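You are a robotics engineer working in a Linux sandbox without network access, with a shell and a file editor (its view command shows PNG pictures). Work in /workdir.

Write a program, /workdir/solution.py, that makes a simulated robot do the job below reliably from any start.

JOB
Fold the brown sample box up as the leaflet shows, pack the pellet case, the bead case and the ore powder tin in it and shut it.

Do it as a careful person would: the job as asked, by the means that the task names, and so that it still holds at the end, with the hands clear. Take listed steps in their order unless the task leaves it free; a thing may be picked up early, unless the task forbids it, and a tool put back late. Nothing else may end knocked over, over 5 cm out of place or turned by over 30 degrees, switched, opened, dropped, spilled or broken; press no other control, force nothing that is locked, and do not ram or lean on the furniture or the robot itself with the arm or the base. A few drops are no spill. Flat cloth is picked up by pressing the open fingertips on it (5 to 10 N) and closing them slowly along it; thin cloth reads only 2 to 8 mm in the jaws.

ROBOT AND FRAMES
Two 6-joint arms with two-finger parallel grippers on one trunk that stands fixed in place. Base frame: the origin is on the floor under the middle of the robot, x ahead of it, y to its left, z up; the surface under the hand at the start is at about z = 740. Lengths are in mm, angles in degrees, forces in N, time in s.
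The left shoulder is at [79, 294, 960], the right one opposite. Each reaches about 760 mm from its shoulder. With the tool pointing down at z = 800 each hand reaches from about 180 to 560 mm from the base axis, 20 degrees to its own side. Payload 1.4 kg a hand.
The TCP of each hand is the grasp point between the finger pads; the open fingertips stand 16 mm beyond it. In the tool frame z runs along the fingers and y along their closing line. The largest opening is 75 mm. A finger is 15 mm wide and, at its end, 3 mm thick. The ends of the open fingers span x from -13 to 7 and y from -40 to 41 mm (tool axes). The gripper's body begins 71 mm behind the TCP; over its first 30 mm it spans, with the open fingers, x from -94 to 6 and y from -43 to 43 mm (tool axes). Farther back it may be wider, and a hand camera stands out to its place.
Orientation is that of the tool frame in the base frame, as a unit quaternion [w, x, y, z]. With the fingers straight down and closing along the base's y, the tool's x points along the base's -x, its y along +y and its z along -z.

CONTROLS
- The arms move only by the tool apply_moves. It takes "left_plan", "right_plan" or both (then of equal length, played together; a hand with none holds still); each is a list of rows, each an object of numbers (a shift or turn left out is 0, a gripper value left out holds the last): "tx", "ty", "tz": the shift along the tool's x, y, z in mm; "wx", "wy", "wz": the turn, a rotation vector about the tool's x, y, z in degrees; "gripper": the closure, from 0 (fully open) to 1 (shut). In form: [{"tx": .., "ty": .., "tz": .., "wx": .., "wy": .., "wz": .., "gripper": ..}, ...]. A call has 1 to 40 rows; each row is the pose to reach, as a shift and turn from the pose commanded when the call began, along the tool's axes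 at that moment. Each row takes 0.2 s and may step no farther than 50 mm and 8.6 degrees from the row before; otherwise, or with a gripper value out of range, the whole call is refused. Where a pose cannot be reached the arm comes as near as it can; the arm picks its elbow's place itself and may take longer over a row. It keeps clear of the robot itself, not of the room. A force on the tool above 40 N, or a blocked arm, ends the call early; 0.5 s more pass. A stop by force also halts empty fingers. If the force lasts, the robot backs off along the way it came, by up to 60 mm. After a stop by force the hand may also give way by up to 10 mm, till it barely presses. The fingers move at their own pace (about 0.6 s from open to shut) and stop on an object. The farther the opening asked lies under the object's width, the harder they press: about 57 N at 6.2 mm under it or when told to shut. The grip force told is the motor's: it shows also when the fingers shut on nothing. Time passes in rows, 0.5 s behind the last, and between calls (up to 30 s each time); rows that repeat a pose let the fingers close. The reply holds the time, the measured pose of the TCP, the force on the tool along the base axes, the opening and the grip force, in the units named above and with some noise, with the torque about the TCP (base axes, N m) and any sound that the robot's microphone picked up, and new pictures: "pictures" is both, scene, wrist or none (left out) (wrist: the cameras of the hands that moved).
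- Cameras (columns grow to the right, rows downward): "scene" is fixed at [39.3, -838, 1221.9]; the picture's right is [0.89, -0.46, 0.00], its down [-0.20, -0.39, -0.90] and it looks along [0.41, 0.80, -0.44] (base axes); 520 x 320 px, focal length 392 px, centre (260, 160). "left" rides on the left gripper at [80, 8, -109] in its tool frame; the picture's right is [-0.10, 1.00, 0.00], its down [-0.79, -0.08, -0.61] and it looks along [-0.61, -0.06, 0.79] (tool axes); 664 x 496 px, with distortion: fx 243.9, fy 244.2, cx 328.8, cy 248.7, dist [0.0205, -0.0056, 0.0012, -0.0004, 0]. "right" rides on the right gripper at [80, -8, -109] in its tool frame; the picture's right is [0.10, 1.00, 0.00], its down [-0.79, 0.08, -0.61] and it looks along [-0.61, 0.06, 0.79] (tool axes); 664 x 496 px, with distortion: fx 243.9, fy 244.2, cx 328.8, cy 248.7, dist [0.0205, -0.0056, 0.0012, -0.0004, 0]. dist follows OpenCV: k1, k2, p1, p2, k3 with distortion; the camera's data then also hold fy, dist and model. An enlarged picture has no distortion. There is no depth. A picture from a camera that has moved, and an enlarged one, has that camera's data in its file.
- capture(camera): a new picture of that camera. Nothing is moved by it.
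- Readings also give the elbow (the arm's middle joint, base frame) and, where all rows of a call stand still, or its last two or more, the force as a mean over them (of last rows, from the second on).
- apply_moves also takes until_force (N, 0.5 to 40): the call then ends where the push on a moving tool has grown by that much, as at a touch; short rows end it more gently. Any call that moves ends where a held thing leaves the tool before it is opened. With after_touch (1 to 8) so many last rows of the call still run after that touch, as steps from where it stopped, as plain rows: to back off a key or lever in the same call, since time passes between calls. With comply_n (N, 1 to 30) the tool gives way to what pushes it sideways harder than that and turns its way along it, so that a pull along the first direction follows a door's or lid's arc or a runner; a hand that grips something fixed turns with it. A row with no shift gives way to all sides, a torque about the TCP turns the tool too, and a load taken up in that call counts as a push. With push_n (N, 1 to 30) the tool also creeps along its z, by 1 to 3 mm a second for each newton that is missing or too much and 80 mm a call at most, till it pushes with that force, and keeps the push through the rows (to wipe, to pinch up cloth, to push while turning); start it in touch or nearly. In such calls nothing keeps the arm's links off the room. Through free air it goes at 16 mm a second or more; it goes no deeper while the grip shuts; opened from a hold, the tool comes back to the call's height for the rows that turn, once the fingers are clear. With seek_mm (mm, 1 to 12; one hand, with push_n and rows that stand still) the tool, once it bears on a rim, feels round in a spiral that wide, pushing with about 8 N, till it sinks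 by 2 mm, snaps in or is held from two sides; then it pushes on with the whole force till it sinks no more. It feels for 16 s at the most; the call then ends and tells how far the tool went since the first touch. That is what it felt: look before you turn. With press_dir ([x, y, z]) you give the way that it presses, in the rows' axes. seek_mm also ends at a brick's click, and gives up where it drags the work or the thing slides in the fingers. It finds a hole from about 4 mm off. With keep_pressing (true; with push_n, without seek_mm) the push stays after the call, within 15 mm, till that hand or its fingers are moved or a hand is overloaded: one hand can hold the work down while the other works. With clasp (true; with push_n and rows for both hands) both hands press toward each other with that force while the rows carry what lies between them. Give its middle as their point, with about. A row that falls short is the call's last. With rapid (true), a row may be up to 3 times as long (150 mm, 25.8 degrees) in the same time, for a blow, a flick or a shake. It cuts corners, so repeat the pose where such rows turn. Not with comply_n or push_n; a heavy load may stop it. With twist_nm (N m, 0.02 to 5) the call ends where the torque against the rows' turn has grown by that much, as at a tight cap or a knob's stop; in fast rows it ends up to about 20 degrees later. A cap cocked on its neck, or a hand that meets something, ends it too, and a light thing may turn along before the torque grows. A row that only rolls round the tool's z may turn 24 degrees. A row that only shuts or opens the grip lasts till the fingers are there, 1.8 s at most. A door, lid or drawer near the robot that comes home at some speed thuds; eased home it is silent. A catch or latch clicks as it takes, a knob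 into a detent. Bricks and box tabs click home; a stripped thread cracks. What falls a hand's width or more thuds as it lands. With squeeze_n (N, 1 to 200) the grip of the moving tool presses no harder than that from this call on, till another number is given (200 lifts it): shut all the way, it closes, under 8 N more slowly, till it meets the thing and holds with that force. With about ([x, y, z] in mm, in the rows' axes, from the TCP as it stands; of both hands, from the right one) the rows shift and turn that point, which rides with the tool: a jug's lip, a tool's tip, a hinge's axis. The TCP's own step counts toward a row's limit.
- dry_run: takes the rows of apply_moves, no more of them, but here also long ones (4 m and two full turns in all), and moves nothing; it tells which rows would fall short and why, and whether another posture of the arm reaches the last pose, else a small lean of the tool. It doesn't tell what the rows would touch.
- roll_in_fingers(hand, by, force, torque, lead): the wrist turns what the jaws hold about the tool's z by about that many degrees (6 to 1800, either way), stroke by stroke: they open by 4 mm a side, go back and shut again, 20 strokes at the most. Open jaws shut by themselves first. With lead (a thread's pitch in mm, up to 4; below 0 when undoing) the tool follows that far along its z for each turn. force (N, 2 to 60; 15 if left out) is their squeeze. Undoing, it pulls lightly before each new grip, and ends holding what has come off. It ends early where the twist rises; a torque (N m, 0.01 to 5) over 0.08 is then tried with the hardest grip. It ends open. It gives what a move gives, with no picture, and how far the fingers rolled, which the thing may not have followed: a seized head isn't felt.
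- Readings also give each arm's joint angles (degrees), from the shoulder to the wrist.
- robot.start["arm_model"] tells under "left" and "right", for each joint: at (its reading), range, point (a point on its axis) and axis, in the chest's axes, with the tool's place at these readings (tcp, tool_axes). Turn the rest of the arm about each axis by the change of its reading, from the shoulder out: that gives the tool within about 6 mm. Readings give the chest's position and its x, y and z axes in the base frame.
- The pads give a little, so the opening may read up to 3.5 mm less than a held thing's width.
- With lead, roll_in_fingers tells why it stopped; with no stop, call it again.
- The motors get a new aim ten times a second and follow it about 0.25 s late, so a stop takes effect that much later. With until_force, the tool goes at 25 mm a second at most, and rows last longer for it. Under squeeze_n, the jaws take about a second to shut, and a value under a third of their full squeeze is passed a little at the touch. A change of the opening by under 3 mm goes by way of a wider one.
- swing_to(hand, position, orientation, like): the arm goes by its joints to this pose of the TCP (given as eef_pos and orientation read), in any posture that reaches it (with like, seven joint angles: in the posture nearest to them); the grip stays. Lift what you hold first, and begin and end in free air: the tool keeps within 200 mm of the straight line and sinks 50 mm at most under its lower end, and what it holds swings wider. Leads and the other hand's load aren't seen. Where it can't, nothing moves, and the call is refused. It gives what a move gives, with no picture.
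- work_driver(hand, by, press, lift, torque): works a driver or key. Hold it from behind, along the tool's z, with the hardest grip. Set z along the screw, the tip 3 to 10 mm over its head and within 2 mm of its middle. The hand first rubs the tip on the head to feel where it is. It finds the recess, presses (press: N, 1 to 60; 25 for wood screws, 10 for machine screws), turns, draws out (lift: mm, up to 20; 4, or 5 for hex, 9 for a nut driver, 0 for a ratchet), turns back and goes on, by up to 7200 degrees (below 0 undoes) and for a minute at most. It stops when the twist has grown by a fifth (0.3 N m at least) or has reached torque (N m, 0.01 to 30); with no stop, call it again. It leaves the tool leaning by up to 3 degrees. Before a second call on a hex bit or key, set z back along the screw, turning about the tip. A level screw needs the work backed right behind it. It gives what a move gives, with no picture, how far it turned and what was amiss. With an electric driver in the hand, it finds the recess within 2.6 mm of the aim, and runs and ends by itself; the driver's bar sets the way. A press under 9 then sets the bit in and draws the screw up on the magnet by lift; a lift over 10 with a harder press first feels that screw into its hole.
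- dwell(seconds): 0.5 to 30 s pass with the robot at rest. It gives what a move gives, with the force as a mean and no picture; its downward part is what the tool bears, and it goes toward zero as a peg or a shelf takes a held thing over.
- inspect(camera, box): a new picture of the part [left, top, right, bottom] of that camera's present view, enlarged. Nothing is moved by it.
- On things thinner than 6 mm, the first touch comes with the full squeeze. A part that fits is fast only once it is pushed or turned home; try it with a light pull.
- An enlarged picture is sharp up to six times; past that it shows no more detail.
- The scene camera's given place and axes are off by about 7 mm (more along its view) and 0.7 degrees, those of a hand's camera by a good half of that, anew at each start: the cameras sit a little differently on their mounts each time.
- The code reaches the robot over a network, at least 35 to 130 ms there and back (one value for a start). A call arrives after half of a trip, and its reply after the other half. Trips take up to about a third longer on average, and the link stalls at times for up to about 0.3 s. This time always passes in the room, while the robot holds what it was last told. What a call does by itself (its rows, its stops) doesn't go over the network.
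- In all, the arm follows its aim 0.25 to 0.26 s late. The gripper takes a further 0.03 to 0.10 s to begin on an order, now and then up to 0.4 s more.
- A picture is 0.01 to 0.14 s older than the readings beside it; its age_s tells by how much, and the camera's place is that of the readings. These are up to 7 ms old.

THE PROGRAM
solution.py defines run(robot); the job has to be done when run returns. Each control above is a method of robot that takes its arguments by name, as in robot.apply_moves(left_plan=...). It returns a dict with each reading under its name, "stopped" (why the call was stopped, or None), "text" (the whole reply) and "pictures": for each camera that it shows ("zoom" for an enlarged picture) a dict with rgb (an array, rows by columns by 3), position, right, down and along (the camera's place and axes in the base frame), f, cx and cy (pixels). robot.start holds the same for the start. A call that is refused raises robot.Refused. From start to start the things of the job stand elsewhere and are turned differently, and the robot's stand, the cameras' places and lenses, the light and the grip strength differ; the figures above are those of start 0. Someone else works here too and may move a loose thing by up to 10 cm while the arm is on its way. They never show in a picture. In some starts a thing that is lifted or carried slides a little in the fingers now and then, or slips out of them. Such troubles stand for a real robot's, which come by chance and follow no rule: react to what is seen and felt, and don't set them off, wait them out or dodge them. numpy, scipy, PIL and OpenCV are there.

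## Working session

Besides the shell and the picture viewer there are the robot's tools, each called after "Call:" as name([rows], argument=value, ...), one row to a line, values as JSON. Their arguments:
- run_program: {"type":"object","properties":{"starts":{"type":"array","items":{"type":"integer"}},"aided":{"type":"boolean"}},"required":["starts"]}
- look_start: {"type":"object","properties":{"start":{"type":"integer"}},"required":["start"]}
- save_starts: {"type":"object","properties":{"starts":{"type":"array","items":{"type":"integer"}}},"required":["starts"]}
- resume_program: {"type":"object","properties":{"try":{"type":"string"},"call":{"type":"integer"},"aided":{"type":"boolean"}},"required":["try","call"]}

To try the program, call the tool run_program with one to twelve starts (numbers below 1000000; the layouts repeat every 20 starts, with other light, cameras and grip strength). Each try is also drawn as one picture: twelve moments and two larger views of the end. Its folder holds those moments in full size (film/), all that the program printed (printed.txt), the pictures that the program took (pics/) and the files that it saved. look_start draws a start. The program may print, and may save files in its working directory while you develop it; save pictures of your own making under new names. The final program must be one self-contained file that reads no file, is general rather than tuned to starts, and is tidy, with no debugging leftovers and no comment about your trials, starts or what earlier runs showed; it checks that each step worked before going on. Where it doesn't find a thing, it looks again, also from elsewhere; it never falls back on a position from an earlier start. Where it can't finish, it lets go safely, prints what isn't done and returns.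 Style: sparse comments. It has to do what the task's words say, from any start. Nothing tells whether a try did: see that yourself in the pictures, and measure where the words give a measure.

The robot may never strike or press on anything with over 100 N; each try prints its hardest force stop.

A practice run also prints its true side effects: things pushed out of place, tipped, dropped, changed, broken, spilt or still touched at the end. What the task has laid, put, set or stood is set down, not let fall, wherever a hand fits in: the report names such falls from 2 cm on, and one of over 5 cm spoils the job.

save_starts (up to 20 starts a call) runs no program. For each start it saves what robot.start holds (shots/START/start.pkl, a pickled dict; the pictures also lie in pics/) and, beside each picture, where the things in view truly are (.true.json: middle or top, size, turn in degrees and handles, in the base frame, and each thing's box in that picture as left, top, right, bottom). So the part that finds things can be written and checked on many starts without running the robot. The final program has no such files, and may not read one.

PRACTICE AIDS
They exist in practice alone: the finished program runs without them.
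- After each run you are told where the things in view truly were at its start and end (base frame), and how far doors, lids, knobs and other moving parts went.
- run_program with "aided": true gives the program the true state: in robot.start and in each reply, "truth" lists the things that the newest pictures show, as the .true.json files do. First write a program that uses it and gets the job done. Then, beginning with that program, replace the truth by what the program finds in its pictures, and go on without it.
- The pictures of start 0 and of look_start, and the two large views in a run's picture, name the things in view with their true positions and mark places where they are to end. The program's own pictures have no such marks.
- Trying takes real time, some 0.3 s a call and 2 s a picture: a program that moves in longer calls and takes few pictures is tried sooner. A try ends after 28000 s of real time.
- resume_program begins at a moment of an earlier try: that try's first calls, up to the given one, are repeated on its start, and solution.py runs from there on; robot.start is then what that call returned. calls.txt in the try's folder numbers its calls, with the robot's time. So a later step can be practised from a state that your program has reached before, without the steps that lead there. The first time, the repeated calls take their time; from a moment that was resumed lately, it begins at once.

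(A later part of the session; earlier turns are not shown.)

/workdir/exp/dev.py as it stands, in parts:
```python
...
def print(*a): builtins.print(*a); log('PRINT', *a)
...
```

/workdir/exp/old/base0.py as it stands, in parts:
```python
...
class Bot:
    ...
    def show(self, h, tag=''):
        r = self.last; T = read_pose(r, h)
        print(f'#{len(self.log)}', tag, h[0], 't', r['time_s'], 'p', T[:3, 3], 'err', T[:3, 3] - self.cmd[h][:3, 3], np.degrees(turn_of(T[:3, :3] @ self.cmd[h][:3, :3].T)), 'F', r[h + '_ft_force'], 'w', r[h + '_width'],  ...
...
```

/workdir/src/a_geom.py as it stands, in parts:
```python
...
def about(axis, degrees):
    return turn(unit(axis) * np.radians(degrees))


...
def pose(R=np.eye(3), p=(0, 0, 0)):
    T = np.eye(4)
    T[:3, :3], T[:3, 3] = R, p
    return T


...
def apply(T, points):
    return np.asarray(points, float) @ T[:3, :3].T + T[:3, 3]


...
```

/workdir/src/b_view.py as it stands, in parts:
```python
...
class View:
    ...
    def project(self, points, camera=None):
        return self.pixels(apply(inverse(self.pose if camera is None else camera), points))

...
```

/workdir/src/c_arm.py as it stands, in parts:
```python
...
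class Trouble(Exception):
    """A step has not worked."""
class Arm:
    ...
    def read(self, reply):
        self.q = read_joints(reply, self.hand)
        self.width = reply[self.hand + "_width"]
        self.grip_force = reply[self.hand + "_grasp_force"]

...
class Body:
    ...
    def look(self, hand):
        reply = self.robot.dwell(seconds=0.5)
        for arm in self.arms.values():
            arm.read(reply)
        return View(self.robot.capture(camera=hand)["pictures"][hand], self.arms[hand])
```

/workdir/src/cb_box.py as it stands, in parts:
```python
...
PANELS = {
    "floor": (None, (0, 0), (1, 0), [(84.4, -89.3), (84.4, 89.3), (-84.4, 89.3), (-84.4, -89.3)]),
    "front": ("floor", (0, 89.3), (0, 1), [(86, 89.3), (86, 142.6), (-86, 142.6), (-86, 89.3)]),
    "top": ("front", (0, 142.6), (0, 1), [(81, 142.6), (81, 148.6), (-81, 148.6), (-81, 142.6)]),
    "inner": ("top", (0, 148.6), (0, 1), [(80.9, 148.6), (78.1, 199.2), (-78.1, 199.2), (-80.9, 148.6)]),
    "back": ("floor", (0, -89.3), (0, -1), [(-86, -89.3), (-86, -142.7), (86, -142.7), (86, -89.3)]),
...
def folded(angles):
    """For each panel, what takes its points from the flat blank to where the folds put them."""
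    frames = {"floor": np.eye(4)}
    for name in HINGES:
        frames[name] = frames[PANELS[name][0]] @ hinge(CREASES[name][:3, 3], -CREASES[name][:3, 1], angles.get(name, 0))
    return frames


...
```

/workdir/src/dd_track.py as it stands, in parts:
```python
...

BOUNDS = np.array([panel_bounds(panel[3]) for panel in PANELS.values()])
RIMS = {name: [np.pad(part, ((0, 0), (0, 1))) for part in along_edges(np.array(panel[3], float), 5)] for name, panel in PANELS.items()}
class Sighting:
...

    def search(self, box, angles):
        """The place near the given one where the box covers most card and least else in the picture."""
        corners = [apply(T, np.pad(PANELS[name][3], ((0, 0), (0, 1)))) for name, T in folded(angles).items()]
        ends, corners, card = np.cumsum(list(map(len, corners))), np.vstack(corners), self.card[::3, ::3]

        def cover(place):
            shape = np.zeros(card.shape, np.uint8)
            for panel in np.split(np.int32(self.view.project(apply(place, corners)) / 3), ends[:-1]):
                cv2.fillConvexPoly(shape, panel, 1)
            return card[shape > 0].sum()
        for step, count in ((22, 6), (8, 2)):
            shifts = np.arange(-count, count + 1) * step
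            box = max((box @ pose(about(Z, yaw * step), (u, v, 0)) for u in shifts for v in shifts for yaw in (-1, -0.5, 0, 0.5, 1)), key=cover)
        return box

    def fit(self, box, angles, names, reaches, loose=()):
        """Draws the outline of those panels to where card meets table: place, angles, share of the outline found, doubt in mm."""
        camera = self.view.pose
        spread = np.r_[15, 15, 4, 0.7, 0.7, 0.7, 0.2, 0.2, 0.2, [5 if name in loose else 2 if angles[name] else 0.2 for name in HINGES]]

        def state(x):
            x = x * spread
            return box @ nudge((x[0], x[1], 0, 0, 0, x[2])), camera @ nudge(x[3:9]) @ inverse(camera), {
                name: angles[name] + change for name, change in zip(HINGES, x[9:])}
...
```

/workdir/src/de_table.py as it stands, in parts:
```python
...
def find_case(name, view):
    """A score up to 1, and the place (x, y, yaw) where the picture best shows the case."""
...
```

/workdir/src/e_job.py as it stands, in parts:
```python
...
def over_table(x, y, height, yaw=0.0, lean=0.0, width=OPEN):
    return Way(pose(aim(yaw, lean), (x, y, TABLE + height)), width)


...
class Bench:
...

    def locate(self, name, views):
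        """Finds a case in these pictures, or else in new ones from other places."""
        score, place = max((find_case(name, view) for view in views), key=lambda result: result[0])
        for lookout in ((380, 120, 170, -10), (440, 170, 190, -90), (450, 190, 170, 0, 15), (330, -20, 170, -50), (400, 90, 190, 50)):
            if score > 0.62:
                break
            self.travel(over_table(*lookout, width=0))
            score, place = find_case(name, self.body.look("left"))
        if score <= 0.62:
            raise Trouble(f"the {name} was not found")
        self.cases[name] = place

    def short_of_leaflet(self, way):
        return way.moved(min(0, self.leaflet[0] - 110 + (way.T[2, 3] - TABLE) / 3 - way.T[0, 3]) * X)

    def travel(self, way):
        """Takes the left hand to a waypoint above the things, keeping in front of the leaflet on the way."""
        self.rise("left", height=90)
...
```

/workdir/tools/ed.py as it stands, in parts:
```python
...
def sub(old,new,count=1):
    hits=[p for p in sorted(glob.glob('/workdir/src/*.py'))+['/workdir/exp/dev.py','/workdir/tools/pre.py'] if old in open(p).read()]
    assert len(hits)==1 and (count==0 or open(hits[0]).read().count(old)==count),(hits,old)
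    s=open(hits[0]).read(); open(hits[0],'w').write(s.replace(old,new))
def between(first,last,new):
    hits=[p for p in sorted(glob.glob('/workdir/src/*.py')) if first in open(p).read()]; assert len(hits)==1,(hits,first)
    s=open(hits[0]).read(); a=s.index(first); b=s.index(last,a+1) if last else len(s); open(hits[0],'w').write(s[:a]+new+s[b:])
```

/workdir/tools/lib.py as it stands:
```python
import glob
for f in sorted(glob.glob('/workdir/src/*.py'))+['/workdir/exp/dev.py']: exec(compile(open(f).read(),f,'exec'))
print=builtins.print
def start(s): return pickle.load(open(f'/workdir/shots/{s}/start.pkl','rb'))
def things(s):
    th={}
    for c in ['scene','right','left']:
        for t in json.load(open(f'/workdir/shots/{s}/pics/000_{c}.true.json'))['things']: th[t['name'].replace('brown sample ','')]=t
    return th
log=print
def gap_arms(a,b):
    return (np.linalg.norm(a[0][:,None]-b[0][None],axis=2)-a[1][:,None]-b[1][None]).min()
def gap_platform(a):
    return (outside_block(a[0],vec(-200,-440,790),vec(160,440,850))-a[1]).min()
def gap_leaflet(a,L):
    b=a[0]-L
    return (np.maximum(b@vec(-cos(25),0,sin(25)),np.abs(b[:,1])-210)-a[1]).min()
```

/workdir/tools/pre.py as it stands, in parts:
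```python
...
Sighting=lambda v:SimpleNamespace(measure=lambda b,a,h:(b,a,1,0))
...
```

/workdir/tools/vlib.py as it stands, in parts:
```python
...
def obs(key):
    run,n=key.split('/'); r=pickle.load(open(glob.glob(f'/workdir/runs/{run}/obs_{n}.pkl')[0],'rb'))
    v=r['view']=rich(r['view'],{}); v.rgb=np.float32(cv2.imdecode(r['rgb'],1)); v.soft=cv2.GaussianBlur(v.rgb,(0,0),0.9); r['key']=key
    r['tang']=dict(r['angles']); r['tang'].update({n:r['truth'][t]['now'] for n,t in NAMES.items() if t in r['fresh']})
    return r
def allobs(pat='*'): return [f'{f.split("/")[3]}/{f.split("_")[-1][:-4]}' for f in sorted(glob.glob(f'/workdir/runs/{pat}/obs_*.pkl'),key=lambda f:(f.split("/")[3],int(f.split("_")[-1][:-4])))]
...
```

```bash
cd /workdir && for s in 16 5 10 26 34 19; do echo "-- $s"; grep "roll_over" runs/064_start$s/all.txt | head -18 | sed -n 6,16p | cut -c1-150 | sed 's/roll_over://; s/ ft.*//'; done
```

```text
-- 16
#258 t478 1260 l [-61.   52.8  38.9] e [5.7 4.  2.9] r2 F [-2.  2. -7.] w 73.9 g 0
#259 t481 1260 l [-53.9  78.9  34.6] e [2.2 6.3 1. ] r2 F [-1.  2. -5.] w 73.9 g 1
#260 t483 1260 l [-37.5  88.5  30.2] e [-2.3  8.3 -1.1] r2 F [ 1.  2. -5.] w 59.9 g 0
#261 t484 1260 l [-31.5  81.4  28.6] e [1.7 8.4 2.4] r1 F [-0.  2. -3.] w 36.1 g 1
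#262 t486 1260 l [-32.2  78.9  26.6] e [-0.2  0.9  8. ] r2 F [ 2. -1. -8.] w 23.2 g 13
#263 t488 1262 l [-32.3  77.   27.8] e [-1.1 -4.4  7.7] r4 F [ 1.  0. -4.] w 14.8 g 42
#264 t490 1263 l [-33.4  76.9  26.5] e [-2.1 -4.6  6.4] r3 F [  1.   0. -20.] w 15.7 g 11
#265 t493 1264 l [-30.   76.2  28.2] e [ 1.2 -5.2  8.1] r2 F [ 0.  0. -2.] w 40.3 g 0
#284 t534 1257 l [-76.5 107.   80.7] e [ 0.7 -0.   0.5] r0 F [-1.  2.  2.] w 73.4 g 0
   #285 1258 >>  ["left hand out of reach, approached as far as the arm can: row 3 (row 3: the arm would meet the robot's body; short by 8.0
#285 t535 1258 l [-75.1  98.9  50.7] e [0. 0. 0.] r0 F [0. 0. 0.] w 73.4 g 0
-- 5
#219 t416 1260 l [-61.9  51.6  41.3] e [4.7 2.8 5.3] r2 F [-1.  2. -7.] w 73.9 g 0
#220 t419 1260 l [-55.6  78.2  34.4] e [0.6 5.6 0.9] r1 F [-1.  2. -5.] w 73.9 g 1
#221 t421 1260 l [-40.6  89.2  31. ] e [-5.4  9.  -0.3] r3 F [ 1.  2. -5.] w 60.0 g 1
#222 t422 1260 l [-34.8  81.8  28.5] e [-1.6  8.8  2.4] r2 F [ 0.  2. -4.] w 36.5 g 1
   #223 1260 >> stopped in row 2 (left hand): the held thing left the tool; the commanded pose is now the measured one []
#223 t423 1260 l [-37.  77.  31.] e [0. 0. 0.] r0 F [0. 0. 0.] w 36.8 g 1
#224 t425 1262 l [-37.   74.8  31.5] e [-5.8 -6.6 11.4] r3 F [  3.  -0. -11.] w 13.3 g 50
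#225 t427 1263 l [-38.7  76.1  13. ] e [-7.5 -5.3 -7. ] r2 F [  1.   1. -17.] w 17.4 g 9
#226 t429 1264 l [-37.3  80.8  11.6] e [-6.  -0.6 -8.5] r1 F [0. 1. 0.] w 39.7 g 0
#307 t582 1257 l [-76.5 114.9 102.2] e [ 0.6 -0.2 -0.1] r0 F [-1.  2.  3.] w 74.2 g 0
#308 t585 1258 l [-72.   44.2  41. ] e [3.8 5.2 4.8] r1 F [-1. -0. -4.] w 74.2 g 1
-- 10
#194 t361 1260 l [-63.4  53.8  38.9] e [3.2 5.  2.9] r2 F [-1.  2. -6.] w 74.2 g 0
#195 t363 1260 l [-56.3  80.   34.5] e [-0.1  7.4  0.9] r2 F [-0.  2. -6.] w 74.2 g 0
#196 t366 1260 l [-40.9  89.8  29.7] e [-5.7  9.5 -1.6] r3 F [ 1.  2. -5.] w 60.2 g 0
#197 t366 1260 l [-36.3  82.7  27.7] e [-3.1  9.7  1.5] r2 F [ 0.  2. -3.] w 36.4 g 1
#198 t368 1260 l [-38.5  82.7  27.2] e [-6.5  4.7  8.7] r2 F [ 4. -1. -9.] w 25.2 g 16
#199 t370 1262 l [-39.4  78.7  27.9] e [-8.2 -2.7  7.9] r4 F [ 3. -0. -6.] w 9.1 g 56
   #200 1263 >>  ['heard: click, click']
#200 t372 1263 l [-41.6  77.9  23.1] e [-10.4  -3.6   3. ] r2 F [  2.   1. -18.] w 11.2 g 10
#201 t375 1264 l [-33.9  81.9  24.4] e [-2.7  0.5  4.3] r1 F [ 1. -0. -1.] w 39.9 g 0
-- 26
#219 t413 1260 l [-62.7  54.2  39.9] e [3.9 5.4 4. ] r2 F [-2.  1. -6.] w 73.8 g 0
#220 t415 1260 l [-55.1  79.7  36. ] e [1.1 7.1 2.4] r2 F [-0.  2. -6.] w 73.8 g 0
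#221 t418 1260 l [-39.2  90.8  31.9] e [-4.  10.5  0.6] r2 F [ 1.  2. -6.] w 59.8 g 1
#222 t419 1260 l [-32.2  81.1  28.5] e [0.9 8.1 2.4] r2 F [ 0.  2. -4.] w 36.0 g 1
#223 t421 1260 l [-34.2  80.3  26.1] e [-2.2  2.3  7.5] r3 F [ 3. -1. -9.] w 23.8 g 7
#224 t423 1262 l [-35.1  79.2  27.7] e [-3.9 -2.3  7.6] r4 F [ 2. -0. -5.] w 8.8 g 56
   #225 1263 >>  ['heard: click, click']
#225 t425 1263 l [-37.8  78.6  20. ] e [-6.6 -2.8 -0.1] r3 F [  1.   1. -17.] w 10.7 g 8
#226 t428 1264 l [-32.5  83.5  19.6] e [-1.2  2.1 -0.5] r1 F [-0.  0.  2.] w 40.5 g 0
-- 34
#223 t418 1260 l [-62.2  53.4  41.1] e [4.5 4.6 5.2] r2 F [-2.  2. -6.] w 73.9 g 1
#224 t420 1260 l [-55.8  80.5  34.5] e [0.4 7.9 1. ] r2 F [-1.  2. -4.] w 73.9 g 0
#225 t422 1260 l [-40.7  87.1  26.1] e [-5.5  6.9 -5.2] r2 F [ 0.  3. -2.] w 60.0 g 0
#226 t423 1260 l [-35.6  82.4  25.7] e [-2.4  9.5 -0.4] r2 F [-0.  3. -1.] w 36.3 g 1
#227 t425 1260 l [-37.   79.4  23.2] e [-5.   1.5  4.7] r2 F [ 2. -1. -7.] w 24.5 g 16
#228 t426 1262 l [-37.7  79.   24.9] e [-6.5 -2.4  4.8] r4 F [ 2. -0. -5.] w 8.9 g 59
   #229 1263 >>  ['heard: click, click']
#229 t429 1263 l [-41.4  80.5  18.9] e [-10.2  -0.9  -1.2] r3 F [  1.   0. -17.] w 10.4 g 8
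#230 t432 1264 l [-34.5  81.8  21. ] e [-3.2  0.4  1. ] r1 F [1. 0. 0.] w 39.5 g 0
-- 19
#231 t441 1260 l [-62.2  51.5  40.7] e [4.4 2.7 4.7] r2 F [-2.  2. -7.] w 74.1 g 0
#232 t443 1260 l [-54.2  77.7  34.1] e [2.  5.1 0.5] r1 F [-0.  2. -5.] w 74.1 g 0
#233 t445 1260 l [-41.5  88.1  26.6] e [-6.3  7.9 -4.7] r5 F [ 1.  3. -2.] w 60.3 g 1
#234 t446 1260 l [-41.   84.8  26.2] e [-7.9 11.8  0.1] r4 F [ 1.  2. -3.] w 29.4 g 18
#235 t447 1260 l [-42.1  80.1  24.1] e [-10.1   2.1   5.5] r3 F [ 4. -1. -8.] w 25.0 g 21
#236 t449 1262 l [-41.1  77.6  25. ] e [-9.9 -3.8  4.9] r3 F [ 3.  0. -5.] w 9.9 g 53
#237 t451 1263 l [-43.2  75.4  24.7] e [-12.   -6.1   4.6] r1 F [  2.   1. -18.] w 12.2 g 12
   #238 1264 >>  ['heard: click, click']
#238 t454 1264 l [-33.7  79.   25.7] e [-2.5 -2.4  5.6] r3 F [ 1.  0. -1.] w 40.3 g 0
```

```bash
cd /workdir && cat tools/pre.py; cat tools/vlib.py; cat tools/seecase.py; cat src/a_geom.py | sed -n 60,113p
```

```text
# kinematic rehearsal of the whole job: python3 tools/pre.py layouts [first step] [last step] [x y yaw]
import sys
exec(open('/workdir/tools/lib.py').read())
LAY=pickle.load(open('/workdir/tools/layouts.pkl','rb')); worst={}
def where(): return '>'.join(f'{f.name}:{f.lineno}' for f in traceback.extract_stack() if ('/e_job' in f.filename or '/f_' in f.filename or '/g_' in f.filename) and f.name not in('go','run'))
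def note(kind,v):
    k=(where(),kind); worst[k]=min(worst.get(k,1e9),round(float(v)))
class Fake:
    Refused=ValueError
    def __init__(s,st): s.start=st; s.t=0; s.n=0
    def apply_moves(s,**kw):
        A=J.arms; plans={h:kw[h+'_plan'] for h in HANDS if h+'_plan' in kw}; n=len(list(plans.values())[0]); s.t+=0.2*n+0.65; s.n+=1
        for k in range(n):
            for h,p in plans.items(): Q[h]=ROWS[h].pop(0); W[h]=75*(1-p[k]['gripper'])
            B=[arm_balls(A[h],Q[h],W[h]) for h in HANDS]
            g=gap_arms(*B),min(map(gap_platform,B)),min(gap_leaflet(b,L['leaflet']) for b in B),min((outside_block(b[0],vec(0,L['left']+40,0),vec(2e3,2e3,785))-b[1]).min() for b in B)
            for kind,v,lim in zip(('arms','platform','leaflet','tray'),g,(15,22,8,5)):
                if v<lim: note(kind,v)
            if SWING:
                for h in plans:
                    c,r=Way(A[h].chain.forward(Q[h])[0]@TIP,W[h]).balls(); d=[c[:,2]-TABLE-18]
                    for bd,T in zip(BOUNDS,folded(J.angles).values()):
                        l=apply(inverse(J.box@T),c); d.append(np.hypot(np.maximum((l[:,:2]@bd[:,:2].T+bd[:,2]).max(1),0),l[:,2]))
                    v=(np.min(d,0)-r).min()
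                    if v<8: note('swing-box',v)
        r=dict(stopped=None,text='')
        for h in HANDS: r.update({h+'_joint angles':np.insert(A[h].wanted,2,0),h+'_width':W[h] or 50,h+'_grasp_force':20})
        return r
_cmd=Arm.command; ROWS={h:[] for h in HANDS}; SWING=[]
def cmd(a,q,way):
    ROWS[a.hand].append(q+a.bend(q,np.zeros(6),a.errors)); c=_cmd(a,q,way)
    v=gap_platform(arm_balls(a,c,way.width))
    if v<20: note('cmd-platform',v)
    return c
Arm.command=cmd
_sw=Body.swing
def sw(s,**k):
    SWING.append(1)
    try: return _sw(s,**k)
    finally: SWING.pop()
Body.swing=sw
_jf=Arm.joints_for
def jf(a,T,near):
    q,m=_jf(a,T,near)
    if m>2 and sys._getframe(1).f_code.co_name=='move': note('miss',-m)
    return q,m
Arm.joints_for=jf
Body.look=lambda s,h: PICS.append(1)
def observe(j,hand,*hinges,**k):
    PICS.append(1); f=sys._getframe(1).f_code.co_name
    for n in hinges:
        k=seen[n]=seen.get(n,-1)+1
        if f=='measure_panel': j.angles[n]=(0.5,19,72,93)[min(k,3)]
        elif n.endswith(' ear'): j.angles[n]=0 if k==0 else 87 if 'back' in n else 76
        elif 'side' in n: j.angles[n]=71 if j.angles['front']<80 else 91
        elif n=='back' and f=='raise_back': j.angles[n]=25
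Bench.observe=observe
Folder.check_grip=lambda *a,**k:None
Calibration.take=lambda s,v:J.box
search_blank=lambda v:J.box
Sighting=lambda v:SimpleNamespace(measure=lambda b,a,h:(b,a,1,0))
def locate(j,name,views):
    w=j.arms['left'].way
    if name not in j.cases: j.cases[name]=L['cases'][name]
    elif sys._getframe(1).f_code.co_name=='draw_near': j.cases[name]=vec(*w.T[:2,3],j.cases[name][2]); print('    DRAW',name,j.cases[name])
    elif w.width==64: j.cases[name]=vec(*w.T[:2,3],np.degrees(np.arctan2(w.T[1,1],w.T[0,1]))); print('   ',name,'->',j.cases[name],'lean',round(np.degrees(np.arccos(-w.T[2,2]))))
Bench.locate=locate
bare_table=lambda *v:(GRID[...,0]>=L['front'])&(GRID[...,0]<L['front']+495)&(GRID[...,1]<=L['left'])&(GRID[...,1]>L['left']-880)&~((GRID[...,0]>L['leaflet'][0])&(np.abs(GRID[...,1]-L['leaflet'][1])<210))&np.all([np.linalg.norm(GRID[...,:2]-c[:2],axis=2)>27 for c in L['cases'].values()],0)
find_leaflet=lambda *a:L['leaflet']
a=sys.argv[1:]; steps=STEPS[STEPS.index(a[1]) if len(a)>1 else 0:STEPS.index(a[2])+1 if len(a)>2 else None]
for s in eval(f'[{a[0]}]'):
    L=LAY[s]; R=Fake(start(s)); J=Packer(R); J.box=on_table(L['box']); Q={h:J.arms[h].q for h in HANDS}; W={h:75 for h in HANDS}; seen={}; PICS=[]; worst.clear()
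    for h in HANDS: ROWS[h].clear()
    print('layout',s,L['leaflet'],L['front'],L['left']); times=[]
    for name in STEPS[:STEPS.index(steps[-1])+1]:
        if name==steps[0]:
            worst.clear()
            if len(a)>3: J.box=on_table(vec(*map(float,a[3:6]))); J.settle=lambda *a:False
        try: getattr(J,name)(); times.append(round(R.t))
        except Trouble as e: print('  TROUBLE',name,e,[f'{f.name}:{f.lineno}' for f in traceback.extract_tb(e.__traceback__)][1:-1])
    print('   t',times,'calls',R.n,'pics',len(PICS))
    for k,v in worst.items(): print('   ',*k,v)
exec(open('/workdir/tools/lib.py').read())
def obs(key):
    run,n=key.split('/'); r=pickle.load(open(glob.glob(f'/workdir/runs/{run}/obs_{n}.pkl')[0],'rb'))
    v=r['view']=rich(r['view'],{}); v.rgb=np.float32(cv2.imdecode(r['rgb'],1)); v.soft=cv2.GaussianBlur(v.rgb,(0,0),0.9); r['key']=key
    r['tang']=dict(r['angles']); r['tang'].update({n:r['truth'][t]['now'] for n,t in NAMES.items() if t in r['fresh']})
    return r
def allobs(pat='*'): return [f'{f.split("/")[3]}/{f.split("_")[-1][:-4]}' for f in sorted(glob.glob(f'/workdir/runs/{pat}/obs_*.pkl'),key=lambda f:(f.split("/")[3],int(f.split("_")[-1][:-4])))]
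def overlay(view,box,ang,label='',gamma=0.6,lines=True):
    im=(255*np.clip(view.rgb/255.,0,1)**gamma).astype(np.uint8).copy()
    for n,p in PANELS.items() if lines else ():
        c=np.array(p[3]); pts=np.vstack([np.linspace(a,b,6) for a,b in zip(c,np.roll(c,-1,0))])
        px=view.project(apply(box@folded(ang)[n],np.c_[pts,np.full(len(pts),CARD/2)]))
        for a,b in zip(px,px[1:]):
            if min(a.min(),b.min())>-500: cv2.line(im,tuple((a*16).astype(int)),tuple((b*16).astype(int)),(0,255,255),1,cv2.LINE_AA,4)
    cv2.putText(im,label,(4,16),0,0.55,(255,255,0),1,cv2.LINE_AA); return im
def sheet(ims,cols=3,name='pics/v.png',scale=1):
    ims=ims+[np.zeros_like(ims[0])]*(-len(ims)%cols)
    im=np.vstack([np.hstack(ims[i:i+cols]) for i in range(0,len(ims),cols)])
    cv2.imwrite('/workdir/'+name,cv2.resize(im,None,fx=scale,fy=scale,interpolation=cv2.INTER_AREA)[...,::-1])
# python3 tools/seecase.py name run/n ...
import sys
exec(open('/workdir/tools/vlib.py').read())
name=[n for n in CASES if sys.argv[1] in n][0]; ims=[]
for k in sys.argv[2:]:
    r=obs(k); v=r['view']; s,p=find_case(name,v); t=r['truth'][name]['centre']
    im=overlay(v,r['box'],r['angles'],k)
    for place,col in ((p,(255,0,0)),(vec(t[0],t[1],r['truth'][name]['yaw']),(0,255,0))):
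        if place is None: continue
        f=case_rim(name,place[None],0)[0][0]
        for z in (0,18):
            for px in v.project(np.c_[f.real,f.imag,np.full(len(f),TABLE+z)]): cv2.circle(im,tuple(px.round().astype(int)),1,col,-1)
    print(k,r['where'],round(s,2),p,t,'cam',v.pose[:3,3],'q',v.q,name in r['fresh']); ims.append(im)
sheet(ims,min(len(ims),2 if len(ims)<5 else 3),scale=1 if len(ims)<5 else 0.75)

def apart(A, B):
    return np.linalg.norm(A[:3, 3] - B[:3, 3]), np.degrees(np.linalg.norm(turn_of(A[:3, :3].T @ B[:3, :3])))


def read_pose(reply, hand):
    w, x, y, z = reply[hand + "_orientation"]
    return pose(Rotation.from_quat([x, y, z, w]).as_matrix(), reply[hand + "_eef_pos"])


def read_joints(reply, hand):
    return np.delete(np.array(reply[hand + "_joint angles"], float), 2)


class Chain:
    """Kinematics of one arm; joint angles in degrees."""

    def __init__(self, start, hand):
        model = start["arm_model"][hand]
        chest = np.array(start["chest position"], float)
        self.at, self.limits, self.points, self.axes = (
            np.delete(np.array(model[key], float), 2, axis=0) for key in ("at", "range", "point", "axis"))
        self.points += chest
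        self.axes /= np.linalg.norm(self.axes, axis=1)[:, None]
        self.tool = pose(Rotation.from_matrix(np.array(model["tool_axes"]).T).as_matrix(), model["tcp"] + chest)

    def forward(self, q):
        R, p = np.eye(3), np.zeros(3)
        points, axes = np.empty((6, 3)), np.empty((6, 3))
        for i, angle in enumerate(np.radians(q - self.at)):
            points[i], axes[i] = R @ self.points[i] + p, R @ self.axes[i]
            R = R @ turn(self.axes[i] * angle)
            p = points[i] - R @ self.points[i]
        return pose(R, p) @ self.tool, points, axes

    def jacobian(self, q):
        T, points, axes = self.forward(q)
        return T, np.vstack([np.cross(axes, T[:3, 3] - points).T, axes.T])

    def solve(self, goal, q, offset=0.0):
        """Joint angles for the goal, and the miss; at a joint's limit, the position counts more than the posture."""
        low, high = self.limits.T + offset + [[1.5], [-1.5]]
        q, weight = np.clip(q, low, high), vec(1, 1, 1, 60, 60, 60)
        for _ in range(40):
            T, J = self.jacobian(q)
            miss = weight * np.r_[goal[:3, 3] - T[:3, 3], turn_of(goal[:3, :3] @ T[:3, :3].T)]
            J = J * weight[:, None]
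            for _ in range(2):
                step = np.degrees(np.linalg.solve(J.T @ J + 25 * np.eye(6), J.T @ miss))
                J[:, ((q <= low) & (step < 0)) | ((q >= high) & (step > 0))] = 0
            if np.abs(step).max() < 0.003:
                break
            q = np.clip(q + step * min(1, 25 / np.abs(step).max()), low, high)
        return q, np.linalg.norm(miss)
```

```bash
cd /workdir && python3 tools/seecase.py bead 064_start8/656 2>&1 | tail -3
```

```text
064_start8/656 bring:1472 0.58 [575.  228.2 -39. ] [583.0, 228.0, 749.0] cam [501.7 133.7 930.4] q [  9.3  61.5  40.9  68.6 106.   67.1] True
```

View /workdir/pics/v.png

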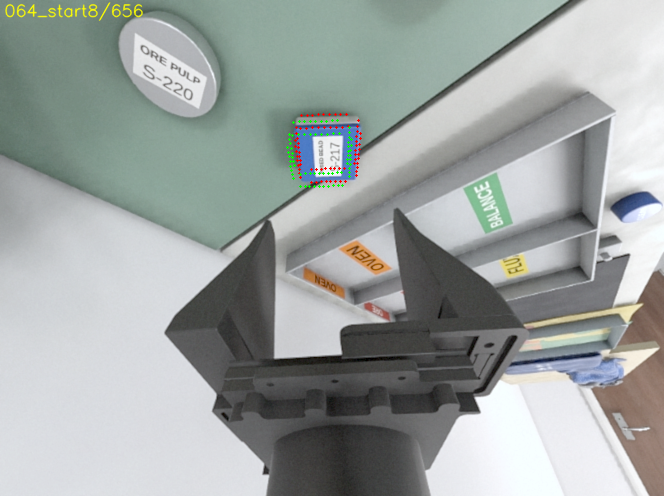

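```bash
cd /workdir && cat tools/ed.py && PYTHONPATH=tools python3 - <<'E'
from ed import *
between('''    def locate(self, name, views):''','''    def short_of_leaflet''','''    def locate(self, name, views):
        """Finds a case in these pictures, or else in new ones from other places."""
        def sighted(view):
            score, place = find_case(name, view)
            expected = score > 0 and name in self.cases and np.linalg.norm((place - self.cases[name])[:2]) < 15
            return score + 0.25 * expected, place
        score, place = max(map(sighted, views), key=lambda result: result[0])
        for lookout in ((380, 120, 170, -10), (440, 170, 190, -90), (450, 190, 170, 0, 15), (330, -20, 170, -50), (400, 90, 190, 50)):
            if score > 0.62:
                break
            self.travel(over_table(*lookout, width=0))
            score, place = sighted(self.body.look("left"))
        if score <= 0.62:
            raise Trouble(f"the {name} was not found")
        self.cases[name] = place

''')
between('''    def search(self, box, angles):''','''    def fit(self, box, angles, names''','''    def cover(self, corners):
        """By how much card outweighs all else where panels with these corners would show."""
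        card = self.card[::3, ::3]
        shape = np.zeros(card.shape, np.uint8)
        for panel in np.int32(self.view.project(corners) / 3):
            cv2.fillConvexPoly(shape, panel, 1)
        return card[shape > 0].sum()

    def search(self, box, angles):
        """The place near the given one where the box covers most card."""
        corners = panel_corners(angles)
        for step, count in ((22, 6), (8, 2)):
            shifts = np.arange(-count, count + 1) * step
            places = (box @ pose(about(Z, yaw * step), (u, v, 0)) for u in shifts for v in shifts for yaw in (-1, -0.5, 0, 0.5, 1))
            box = max(places, key=lambda place: self.cover(apply(place, corners)))
        return box

    def search_lid(self, box, angles):
        """The angles with which the back wall and the lid cover most card."""
        choices = ({**angles, "back": back + 0.5, "lid": lid + 0.5} for back in range(10, 91, 5) for lid in range(-10, 91, 5))
        return max(choices, key=lambda choice: self.cover(apply(box, panel_corners(choice))))

''')
sub('''BOUNDS = np.array(''','''def panel_corners(angles):
    return np.array([apply(T, np.pad(np.resize(PANELS[name][3], (8, 2)), ((0, 0), (0, 1)))) for name, T in folded(angles).items()])


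BOUNDS = np.array(''')
E
cat src/b_view.py; sed -n 1,58p src/a_geom.py | grep -A4 "def apply"
cat > /tmp/t.py <<'E'
exec(open('/workdir/tools/vlib.py').read())
ims=[]
for k in allobs('06[34]*')+allobs('053*'):
    r=pickle.load(open(f'/workdir/runs/{k.split("/")[0]}/obs_{k.split("/")[1]}.pkl','rb'))
    if not r.get('where','shut').startswith(('shut','raise_back')) or r['hand']!='left': continue
    try: r=obs(k); S=Sighting(r['view'])
    except Exception as e: print(k,e); continue
    A=S.search_lid(r['box'],r['angles']); B,A2,sh,d=S.fit(r['box'],A,list(PANELS),(14,8,4,2),['back','lid','flap'])
    print(k,r.get('where'),A['back'],A['lid'],'fit %.0f %.0f s%.2f d%.1f'%(A2['back'],A2['lid'],sh,d),'true',[r['truth'][n]['now'] if n in r['fresh'] else None for n in('back wall','lid','lid flap')])
E
python3 /tmp/t.py
```

```text
import glob
def sub(old,new,count=1):
    hits=[p for p in sorted(glob.glob('/workdir/src/*.py'))+['/workdir/exp/dev.py','/workdir/tools/pre.py'] if old in open(p).read()]
    assert len(hits)==1 and (count==0 or open(hits[0]).read().count(old)==count),(hits,old)
    s=open(hits[0]).read(); open(hits[0],'w').write(s.replace(old,new))
def between(first,last,new):
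    hits=[p for p in sorted(glob.glob('/workdir/src/*.py')) if first in open(p).read()]; assert len(hits)==1,(hits,first)
    s=open(hits[0]).read(); a=s.index(first); b=s.index(last,a+1) if last else len(s); open(hits[0],'w').write(s[:a]+new+s[b:])


# One finger's outline as its hand camera sees it, in the tool frame with the jaws shut.
FINGER_OUTLINE = np.array([(6.81, 22.82, -51), (6.37, 6.99, -12.17), (6.08, 2.35, 15.19), (5.26, -0.04, 15.61),
                           (-6.79, -0.44, 14.52), (-46.21, 1.57, -31)])


class View:
    """A hand camera's picture, with its lens and its place."""

    def __init__(self, picture, arm):
        self.hand, self.q, self.heading, self.width, self.pose = arm.hand, arm.q, arm.heading, arm.width, arm.camera()
        self.rgb = np.array(picture["rgb"], np.float32)
        grey = self.rgb[-96:-6, 260:400].mean((0, 1)) + 1  # the gripper's body gives the white balance
        self.rgb *= grey[1] / grey
        self.soft = cv2.GaussianBlur(self.rgb, (0, 0), 0.9)
        self.f = vec(picture["f"], picture.get("fy", picture["f"]))
        self.centre = vec(picture["cx"], picture["cy"]) - 0.5
        self.dist = np.array(picture.get("dist", np.zeros(5)), float)

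    @cached_property
    def covered(self):
        covered = np.pad(np.zeros_like(self.rgb[6:-6, 6:-6, 0], np.uint8), 6, constant_values=1)
        covered[345:, 215:445] = 1
        for side in (-1, 1):
            corners = self.project((FINGER_OUTLINE + self.width / 2 * Y) * (1, side, 1), MOUNT[self.hand])
            corners = cv2.convexHull(np.int32(np.vstack([corners, corners[0] + (20 * side, 40), corners[-1] + (0, 150)])))
            cv2.polylines(cv2.fillPoly(covered, [corners], 1), [corners], True, 1, 20)
        return covered

    def pixels(self, points):
        """Pixels of points given in the camera's frame."""
        xy = np.clip(points[..., :2] / np.maximum(points[..., 2:], 1.0), -2, 2)
        x, y = xy[..., 0], xy[..., 1]
        k1, k2, p1, p2 = self.dist[:4]
        r2 = np.minimum(x * x + y * y, 3.5)
        gain = 1 + k1 * r2 + k2 * r2 * r2
        bent = np.stack([x * gain + 2 * p1 * x * y + p2 * (r2 + 2 * x * x),
                         y * gain + p1 * (r2 + 2 * y * y) + 2 * p2 * x * y], -1)
        return np.where(points[..., 2:] > 1.0, bent * self.f + self.centre, -1e3)

    def project(self, points, camera=None):
        return self.pixels(apply(inverse(self.pose if camera is None else camera), points))

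    def sample(self, image, points):
        pixels = self.project(points).astype(np.float32).reshape(-1, points.shape[-2], 2)
        return cv2.remap(image, pixels, None, cv2.INTER_LINEAR).reshape(points.shape[:-1] + image.shape[2:])

    def shows(self, pixels):
        """Whether the pixels lie in the picture and beside the gripper."""
        columns, rows = np.int32(np.clip(pixels, 0, np.subtract(self.covered.shape[::-1], 1))).T
        return self.covered[rows, columns] == 0
def apply(T, points):
    return np.asarray(points, float) @ T[:3, :3].T + T[:3, 3]


def hinge(point, axis, degrees):
063_start13/430 raise_back:1290 25.5 0.5 fit 23 -0 s0.90 d1.2 true [None, None, 86.5]
063_start13/497 shut_lid:1327 90.5 20.5 fit 89 19 s0.09 d14.2 true [43.6, 19.0, 87.1]
063_start13/500 shut_lid:1327 90.5 20.5 fit 89 19 s0.09 d14.2 true [43.6, 19.0, 87.1]
063_start13/503 shut_lid:1327 85.5 50.5 fit 85 52 s0.15 d3.8 true [43.6, 19.0, 87.1]
063_start20/357 raise_back:1290 15.5 25.5 fit 10 21 s0.83 d1.2 true [None, None, 85.4]
063_start20/443 shut_lid:1327 90.5 15.5 fit 91 16 s0.01 d14.1 true [43.8, 19.6, 88.3]
063_start20/446 shut_lid:1327 80.5 30.5 fit 79 29 s0.01 d14.1 true [43.8, 19.6, 88.3]
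063_start20/449 shut_lid:1327 85.5 45.5 fit 81 42 s0.20 d3.1 true [43.8, 19.6, 88.3]
064_start10/366 raise_back:1316 30.5 -4.5 fit 26 -3 s0.87 d1.2 true [None, None, 85.5]
064_start10/411 shut_lid:1369 10.5 25.5 fit 9 24 s0.85 d1.2 true [None, None, 85.5]
064_start10/429 shut_lid:1376 65.5 40.5 fit 61 43 s0.95 d1.2 true [None, 50.5, 94.4]
064_start10/433 shut_lid:1369 70.5 35.5 fit 67 39 s0.95 d1.2 true [None, 50.5, 94.4]
064_start10/451 shut_lid:1376 15.5 10.5 fit 15 10 s0.02 d2.8 true [43.6, None, None]
064_start10/455 shut_lid:1369 30.5 10.5 fit 31 11 s0.04 d2.4 true [None, 40.9, 94.8]
064_start10/459 shut_lid:1369 35.5 45.5 fit 38 44 s0.98 d1.1 true [None, None, 94.8]
064_start10/463 shut_lid:1369 40.5 45.5 fit 39 43 s0.99 d1.1 true [None, None, 94.8]
064_start10/467 shut_lid:1369 40.5 45.5 fit 39 43 s0.99 d1.1 true [None, None, 94.8]
064_start19/371 raise_back:1316 20.5 30.5 fit 18 27 s0.80 d1.2 true [None, None, 84.6]
064_start19/429 shut_lid:1369 25.5 30.5 fit 24 30 s0.83 d1.2 true [None, None, 84.6]
064_start19/439 shut_lid:1369 10.5 -4.5 fit 9 -6 s0.08 d1.8 true [None, None, 94.2]
064_start19/442 shut_lid:1369 15.5 -9.5 fit 14 -10 s0.08 d2.9 true [29.1, None, None]
064_start19/445 shut_lid:1369 90.5 30.5 fit 91 31 s0.21 d3.5 true [54.0, None, None]
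064_start19/448 shut_lid:1369 45.5 85.5 fit 46 86 s0.04 d15.0 true [60.1, None, None]
064_start19/452 shut_lid:1369 60.5 -4.5 fit 61 -4 s0.04 d1.7 true [73.6, 3.7, 93.9]
064_start19/455 shut_lid:1369 55.5 0.5 fit 57 2 s0.03 d1.6 true [73.5, 3.7, 93.9]
064_start19/458 shut_lid:1369 75.5 15.5 fit 76 16 s0.10 d1.7 true [73.5, 3.7, 93.9]
064_start19/461 shut_lid:1369 85.5 -9.5 fit 87 -9 s0.59 d1.8 true [None, 3.6, 93.9]
064_start19/465 shut_lid:1369 80.5 0.5 fit 81 1 s0.64 d1.3 true [None, 3.6, 93.9]
064_start19/468 shut_lid:1369 80.5 -4.5 fit 80 -4 s0.59 d1.3 true [None, 3.6, 93.9]
064_start19/471 shut_lid:1369 75.5 5.5 fit 75 5 s0.51 d1.3 true [None, 3.6, 93.9]
064_start19/475 shut_lid:1369 85.5 -4.5 fit 86 -5 s0.62 d1.2 true [None, 3.6, 93.9]
064_start19/478 shut_lid:1369 80.5 0.5 fit 83 2 s0.65 d1.3 true [None, 3.6, 93.9]
064_start19/481 shut_lid:1369 65.5 0.5 fit 66 -1 s0.64 d1.3 true [None, 3.6, 93.9]
064_start19/485 shut_lid:1369 65.5 0.5 fit 64 -1 s0.53 d1.2 true [None, 3.5, 93.8]
064_start19/488 shut_lid:1369 70.5 5.5 fit 70 5 s0.42 d1.3 true [None, 3.5, 93.8]
064_start19/491 shut_lid:1369 75.5 -4.5 fit 74 -5 s0.44 d1.4 true [None, 3.5, 93.8]
064_start19/494 shut_lid:1369 75.5 -4.5 fit 76 -5 s0.54 d1.4 true [None, 3.5, 93.8]
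064_start26/402 raise_back:1316 25.5 0.5 fit 24 1 s0.86 d1.2 true [None, -1.3, 86.1]
064_start26/453 shut_lid:1369 25.5 0.5 fit 25 -0 s0.86 d1.2 true [None, -1.5, 86.1]
064_start26/456 shut_lid:1369 35.5 -9.5 fit 32 -10 s0.86 d1.2 true [None, -1.5, 86.1]
064_start26/459 shut_lid:1369 30.5 -4.5 fit 28 -5 s0.86 d1.2 true [None, -1.5, 86.1]
064_start26/462 shut_lid:1369 20.5 10.5 fit 21 11 s0.96 d1.2 true [None, -1.5, 86.1]
064_start26/480 shut_lid:1376 25.5 0.5 fit 25 0 s0.86 d1.2 true [None, -1.5, 86.1]
064_start26/484 shut_lid:1369 30.5 -4.5 fit 28 -5 s0.86 d1.2 true [None, -1.5, 86.1]
064_start26/487 shut_lid:1369 30.5 -4.5 fit 29 -5 s0.86 d1.2 true [None, -1.5, 86.1]
064_start26/490 shut_lid:1369 35.5 -4.5 fit 30 -5 s0.84 d1.2 true [None, -1.5, 86.1]
064_start26/493 shut_lid:1369 10.5 25.5 fit 11 26 s0.97 d1.3 true [None, -1.5, 86.1]
064_start26/511 shut_lid:1376 25.5 0.5 fit 25 -0 s0.85 d1.2 true [None, -1.6, 86.1]
064_start26/515 shut_lid:1369 35.5 -4.5 fit 30 -7 s0.85 d1.2 true [None, -1.6, 86.1]
064_start26/518 shut_lid:1369 30.5 -4.5 fit 29 -6 s0.86 d1.2 true [None, None, 86.1]
064_start26/521 shut_lid:1369 40.5 -9.5 fit 40 -10 s0.81 d1.8 true [None, None, 86.1]
064_start26/539 shut_lid:1376 20.5 10.5 fit 20 7 s0.85 d1.2 true [None, -1.6, 86.1]
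064_start26/543 shut_lid:1369 35.5 -9.5 fit 32 -10 s0.84 d1.2 true [None, None, 86.1]
064_start26/546 shut_lid:1369 30.5 -4.5 fit 29 -6 s0.84 d1.2 true [None, -1.6, 86.1]
064_start26/549 shut_lid:1369 30.5 10.5 fit 26 9 s0.85 d1.2 true [None, -1.6, 86.1]
064_start26/552 shut_lid:1369 15.5 40.5 fit 14 40 s0.96 d1.4 true [None, -1.6, 86.1]
064_start26/570 shut_lid:1376 30.5 0.5 fit 27 -2 s0.85 d1.2 true [None, -1.6, 86.1]
064_start26/574 shut_lid:1369 35.5 -4.5 fit 30 -8 s0.85 d1.2 true [None, -1.6, 86.1]
064_start26/577 shut_lid:1369 25.5 5.5 fit 24 2 s0.84 d1.2 true [None, -1.6, 86.1]
064_start34/375 raise_back:1316 10.5 35.5 fit 5 31 s0.86 d1.2 true [None, None, 86.0]
064_start34/420 shut_lid:1369 25.5 10.5 fit 19 4 s0.89 d1.1 true [None, None, 86.0]
064_start34/438 shut_lid:1376 50.5 50.5 fit 49 52 s0.96 d1.1 true [None, 50.5, 93.6]
064_start34/442 shut_lid:1369 65.5 40.5 fit 65 41 s0.93 d1.2 true [None, 50.5, 93.6]
064_start34/461 shut_lid:1369 90.5 10.5 fit 90 10 s0.06 d15.0 true [None, 49.3, 101.1]
064_start34/464 shut_lid:1369 70.5 40.5 fit 71 41 s0.20 d5.6 true [None, 46.4, 94.6]
064_start34/467 shut_lid:1369 35.5 45.5 fit 36 44 s0.64 d1.4 true [None, 47.2, 94.7]
064_start34/486 shut_lid:1369 15.5 85.5 fit 17 88 s0.08 d13.1 true [None, 54.5, 94.3]
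064_start34/489 shut_lid:1369 10.5 90.5 fit 11 92 s0.08 d12.8 true [None, 54.4, 94.3]
064_start34/492 shut_lid:1369 30.5 70.5 fit 32 73 s0.61 d1.9 true [None, 54.4, 94.3]
064_start34/495 shut_lid:1369 90.5 0.5 fit 92 1 s0.62 d1.7 true [None, 54.3, 94.3]
064_start34/499 shut_lid:1369 10.5 85.5 fit 12 88 s0.25 d2.9 true [None, 54.3, 94.3]
064_start34/502 shut_lid:1369 40.5 70.5 fit 41 71 s0.21 d2.4 true [None, 54.3, 94.3]
064_start34/505 shut_lid:1369 30.5 70.5 fit 32 73 s0.58 d1.4 true [None, 54.3, 94.3]
064_start34/508 shut_lid:1369 30.5 80.5 fit 31 81 s0.60 d1.7 true [None, 54.3, 94.3]
064_start34/512 shut_lid:1369 10.5 85.5 fit 11 87 s0.16 d12.3 true [None, 54.2, 94.3]
064_start8/416 raise_back:1316 25.5 5.5 fit 23 4 s0.90 d1.2 true [None, None, 85.7]
053_start0/400 'rgb'
```

```bash
cd /workdir && grep -h "FW=" runs/064_start{10,34,19,26,8}/out.txt | grep measure_panel | sed 's/measure_panel:[0-9]* r//' | cut -c1-110; cat tools/see.py
```

```text
#256 t493  [378.  -85.8   0.8] e [-6.  -1.8 -0.2]  s0.98 d1.5 FW=-2(0)
#264 t508  [376.1 -84.3   0.1] e [-6.9 -0.3  0.1]  s0.98 d1.5 FW=15(18)
#272 t525  [373.1 -83.2  -0.6] e [-7.9 -1.2 -0.6]  s0.98 d1.5 FW=29(30)
#283 t546  [365.  -85.4  -0.5] e [-7.  -0.4 -0.5]  s0.98 d1.4 FW=70(71)
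#290 t564  [364.9 -85.2  -1.8] e [-7.1 -1.2  0.2]  s0.98 d1.4 FW=79(94)
#297 t584  [364.9 -84.5  -1.6] e [-7.1 -0.5  0.4]  s0.99 d1.4 FW=80(100)
#304 t602  [365.8 -85.2  -1.6] e [-7.2 -1.2  0.4]  s0.98 d1.4 FW=103(102)
#269 t519  [ 376.4 -101.4    0.3] e [-6.6 -2.4 -0.7]  s0.98 d1.5 FW=-0(0)
#277 t534  [373.3 -99.7  -0.4] e [-7.7 -1.7 -0.4]  s0.98 d1.5 FW=15(18)
#285 t550  [371.3 -99.4  -1.2] e [-7.7 -2.4 -0.2]  s0.98 d1.5 FW=30(30)
#296 t572  [365.9 -98.2  -1.2] e [-8.1 -2.2 -0.2]  s0.97 d1.5 FW=70(71)
#303 t590  [354.  -91.6  -4.9] e [-8.  -1.6  0.1]  s0.97 d1.4 FW=73(75)
#310 t609  [354.3 -90.9  -5.7] e [-7.7 -1.9  0.3]  s0.98 d1.4 FW=78(95)
#323 t633  [385.  -98.6  -2.4] e [-8.  -1.6 -0.4]  s0.98 d1.5 FW=92(94)
#277 t542  [ 416.6 -106.5   -0.3] e [11.6  1.5  0.7]  s0.98 d1.4 FW=-2(0)
#285 t558  [ 413.5 -105.3   -1.2] e [10.5  1.7  0.8]  s0.96 d1.4 FW=7(19)
#293 t575  [ 411.2 -104.3   -2.1] e [10.2  1.7  0.9]  s0.98 d1.4 FW=29(31)
#304 t596  [ 405.9 -103.6   -2. ] e [10.9  1.4  1. ]  s0.98 d1.4 FW=70(71)
#311 t615  [ 406.2 -102.6   -2.6] e [11.2  1.4  1.4]  s0.98 d1.4 FW=80(94)
#318 t634  [ 407.2 -102.4   -2.3] e [11.2  1.6  0.7]  s0.98 d1.4 FW=100(100)
#282 t550  [347.8 -98.2  -0.6] e [-10.2   1.8   0.4]  s0.98 d1.4 FW=-2(1)
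#290 t566  [345.8 -96.3  -1.7] e [-10.2   2.7   0.3]  s0.96 d1.5 FW=7(18)
#298 t583  [343.9 -95.6  -2.3] e [-11.1   2.4  -0.3]  s0.98 d1.5 FW=30(31)
#309 t604  [334.6 -95.5  -2. ] e [-9.4  2.5  0. ]  s0.97 d1.5 FW=71(72)
#316 t623  [334.  -94.2  -2.7] e [-10.    2.8   0.3]  s0.98 d1.4 FW=79(94)
#323 t642  [334.7 -94.1  -2.6] e [-10.3   2.9   0.4]  s0.98 d1.4 FW=80(100)
#330 t660  [335.9 -94.5  -2.6] e [-10.1   2.5   0.4]  s0.98 d1.5 FW=103(102)
#310 t589  [ 393.1 -104.3   -1.2] e [-6.9  2.7 -0.2]  s0.97 d1.5 front=99(90) FW=-0(0)
#318 t605  [ 391.1 -102.6   -1.7] e [-7.9  3.4  0.3]  s0.97 d1.5 front=99(90) FW=18(18)
#329 t624  [ 388.6 -103.8   -1.1] e [-8.4  4.2 -0.1]  s0.97 d1.5 front=99(90) FW=73(73)
#336 t643  [ 387.3 -102.6   -2. ] e [-7.7  3.4 -0. ]  s0.98 d1.4 front=99(90) FW=79(94)
#343 t662  [ 385.4 -102.1   -2.9] e [-7.6  3.9  0.1]  s0.97 d1.4 front=99(90) FW=101(99)
# python3 tools/see.py run/n[:hinge=deg,...] ... : re-measures and draws
import sys
exec(open('/workdir/tools/vlib.py').read())
ims=[]
for a in sys.argv[1:]:
    k,*o=a.split(':'); r=obs(k); ang=dict(r['angles'])
    if o: ang.update({x.split('=')[0]:float(x.split('=')[1]) for x in o[0].split(',') if x})
    if r['hinges'] is None: ims.append(overlay(r['view'],r['box'],ang,k,lines=False)); continue
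    t=time.time(); B,A,s,d=Sighting(r['view']).measure(r['box'],ang,() if o else r['hinges'])
    print(k,r['where'],table_place(B),f's{s:.2f} d{d:.1f} {time.time()-t:.1f}s',*[f'{short(n)}={A[n]:.0f}({r["tang"][n]:.0f})' for n in HINGES if A[n]])
    ims.append(overlay(r['view'],B,A,k))
sheet(ims,min(len(ims),2 if len(ims)<5 else 3),scale=1 if len(ims)<5 else 0.75)
```

```bash
cd /workdir && python3 tools/see.py 064_start10/290 064_start26/290 | cut -c1-90
```

```text
064_start10/290 measure_panel:1141 [365.  -85.3  -1.8] s0.98 d1.4 0.3s front=90(90) top=80
064_start26/290 measure_panel:1141 [345.7 -96.3  -1.6] s0.97 d1.5 0.3s front=91(90) top=80
```

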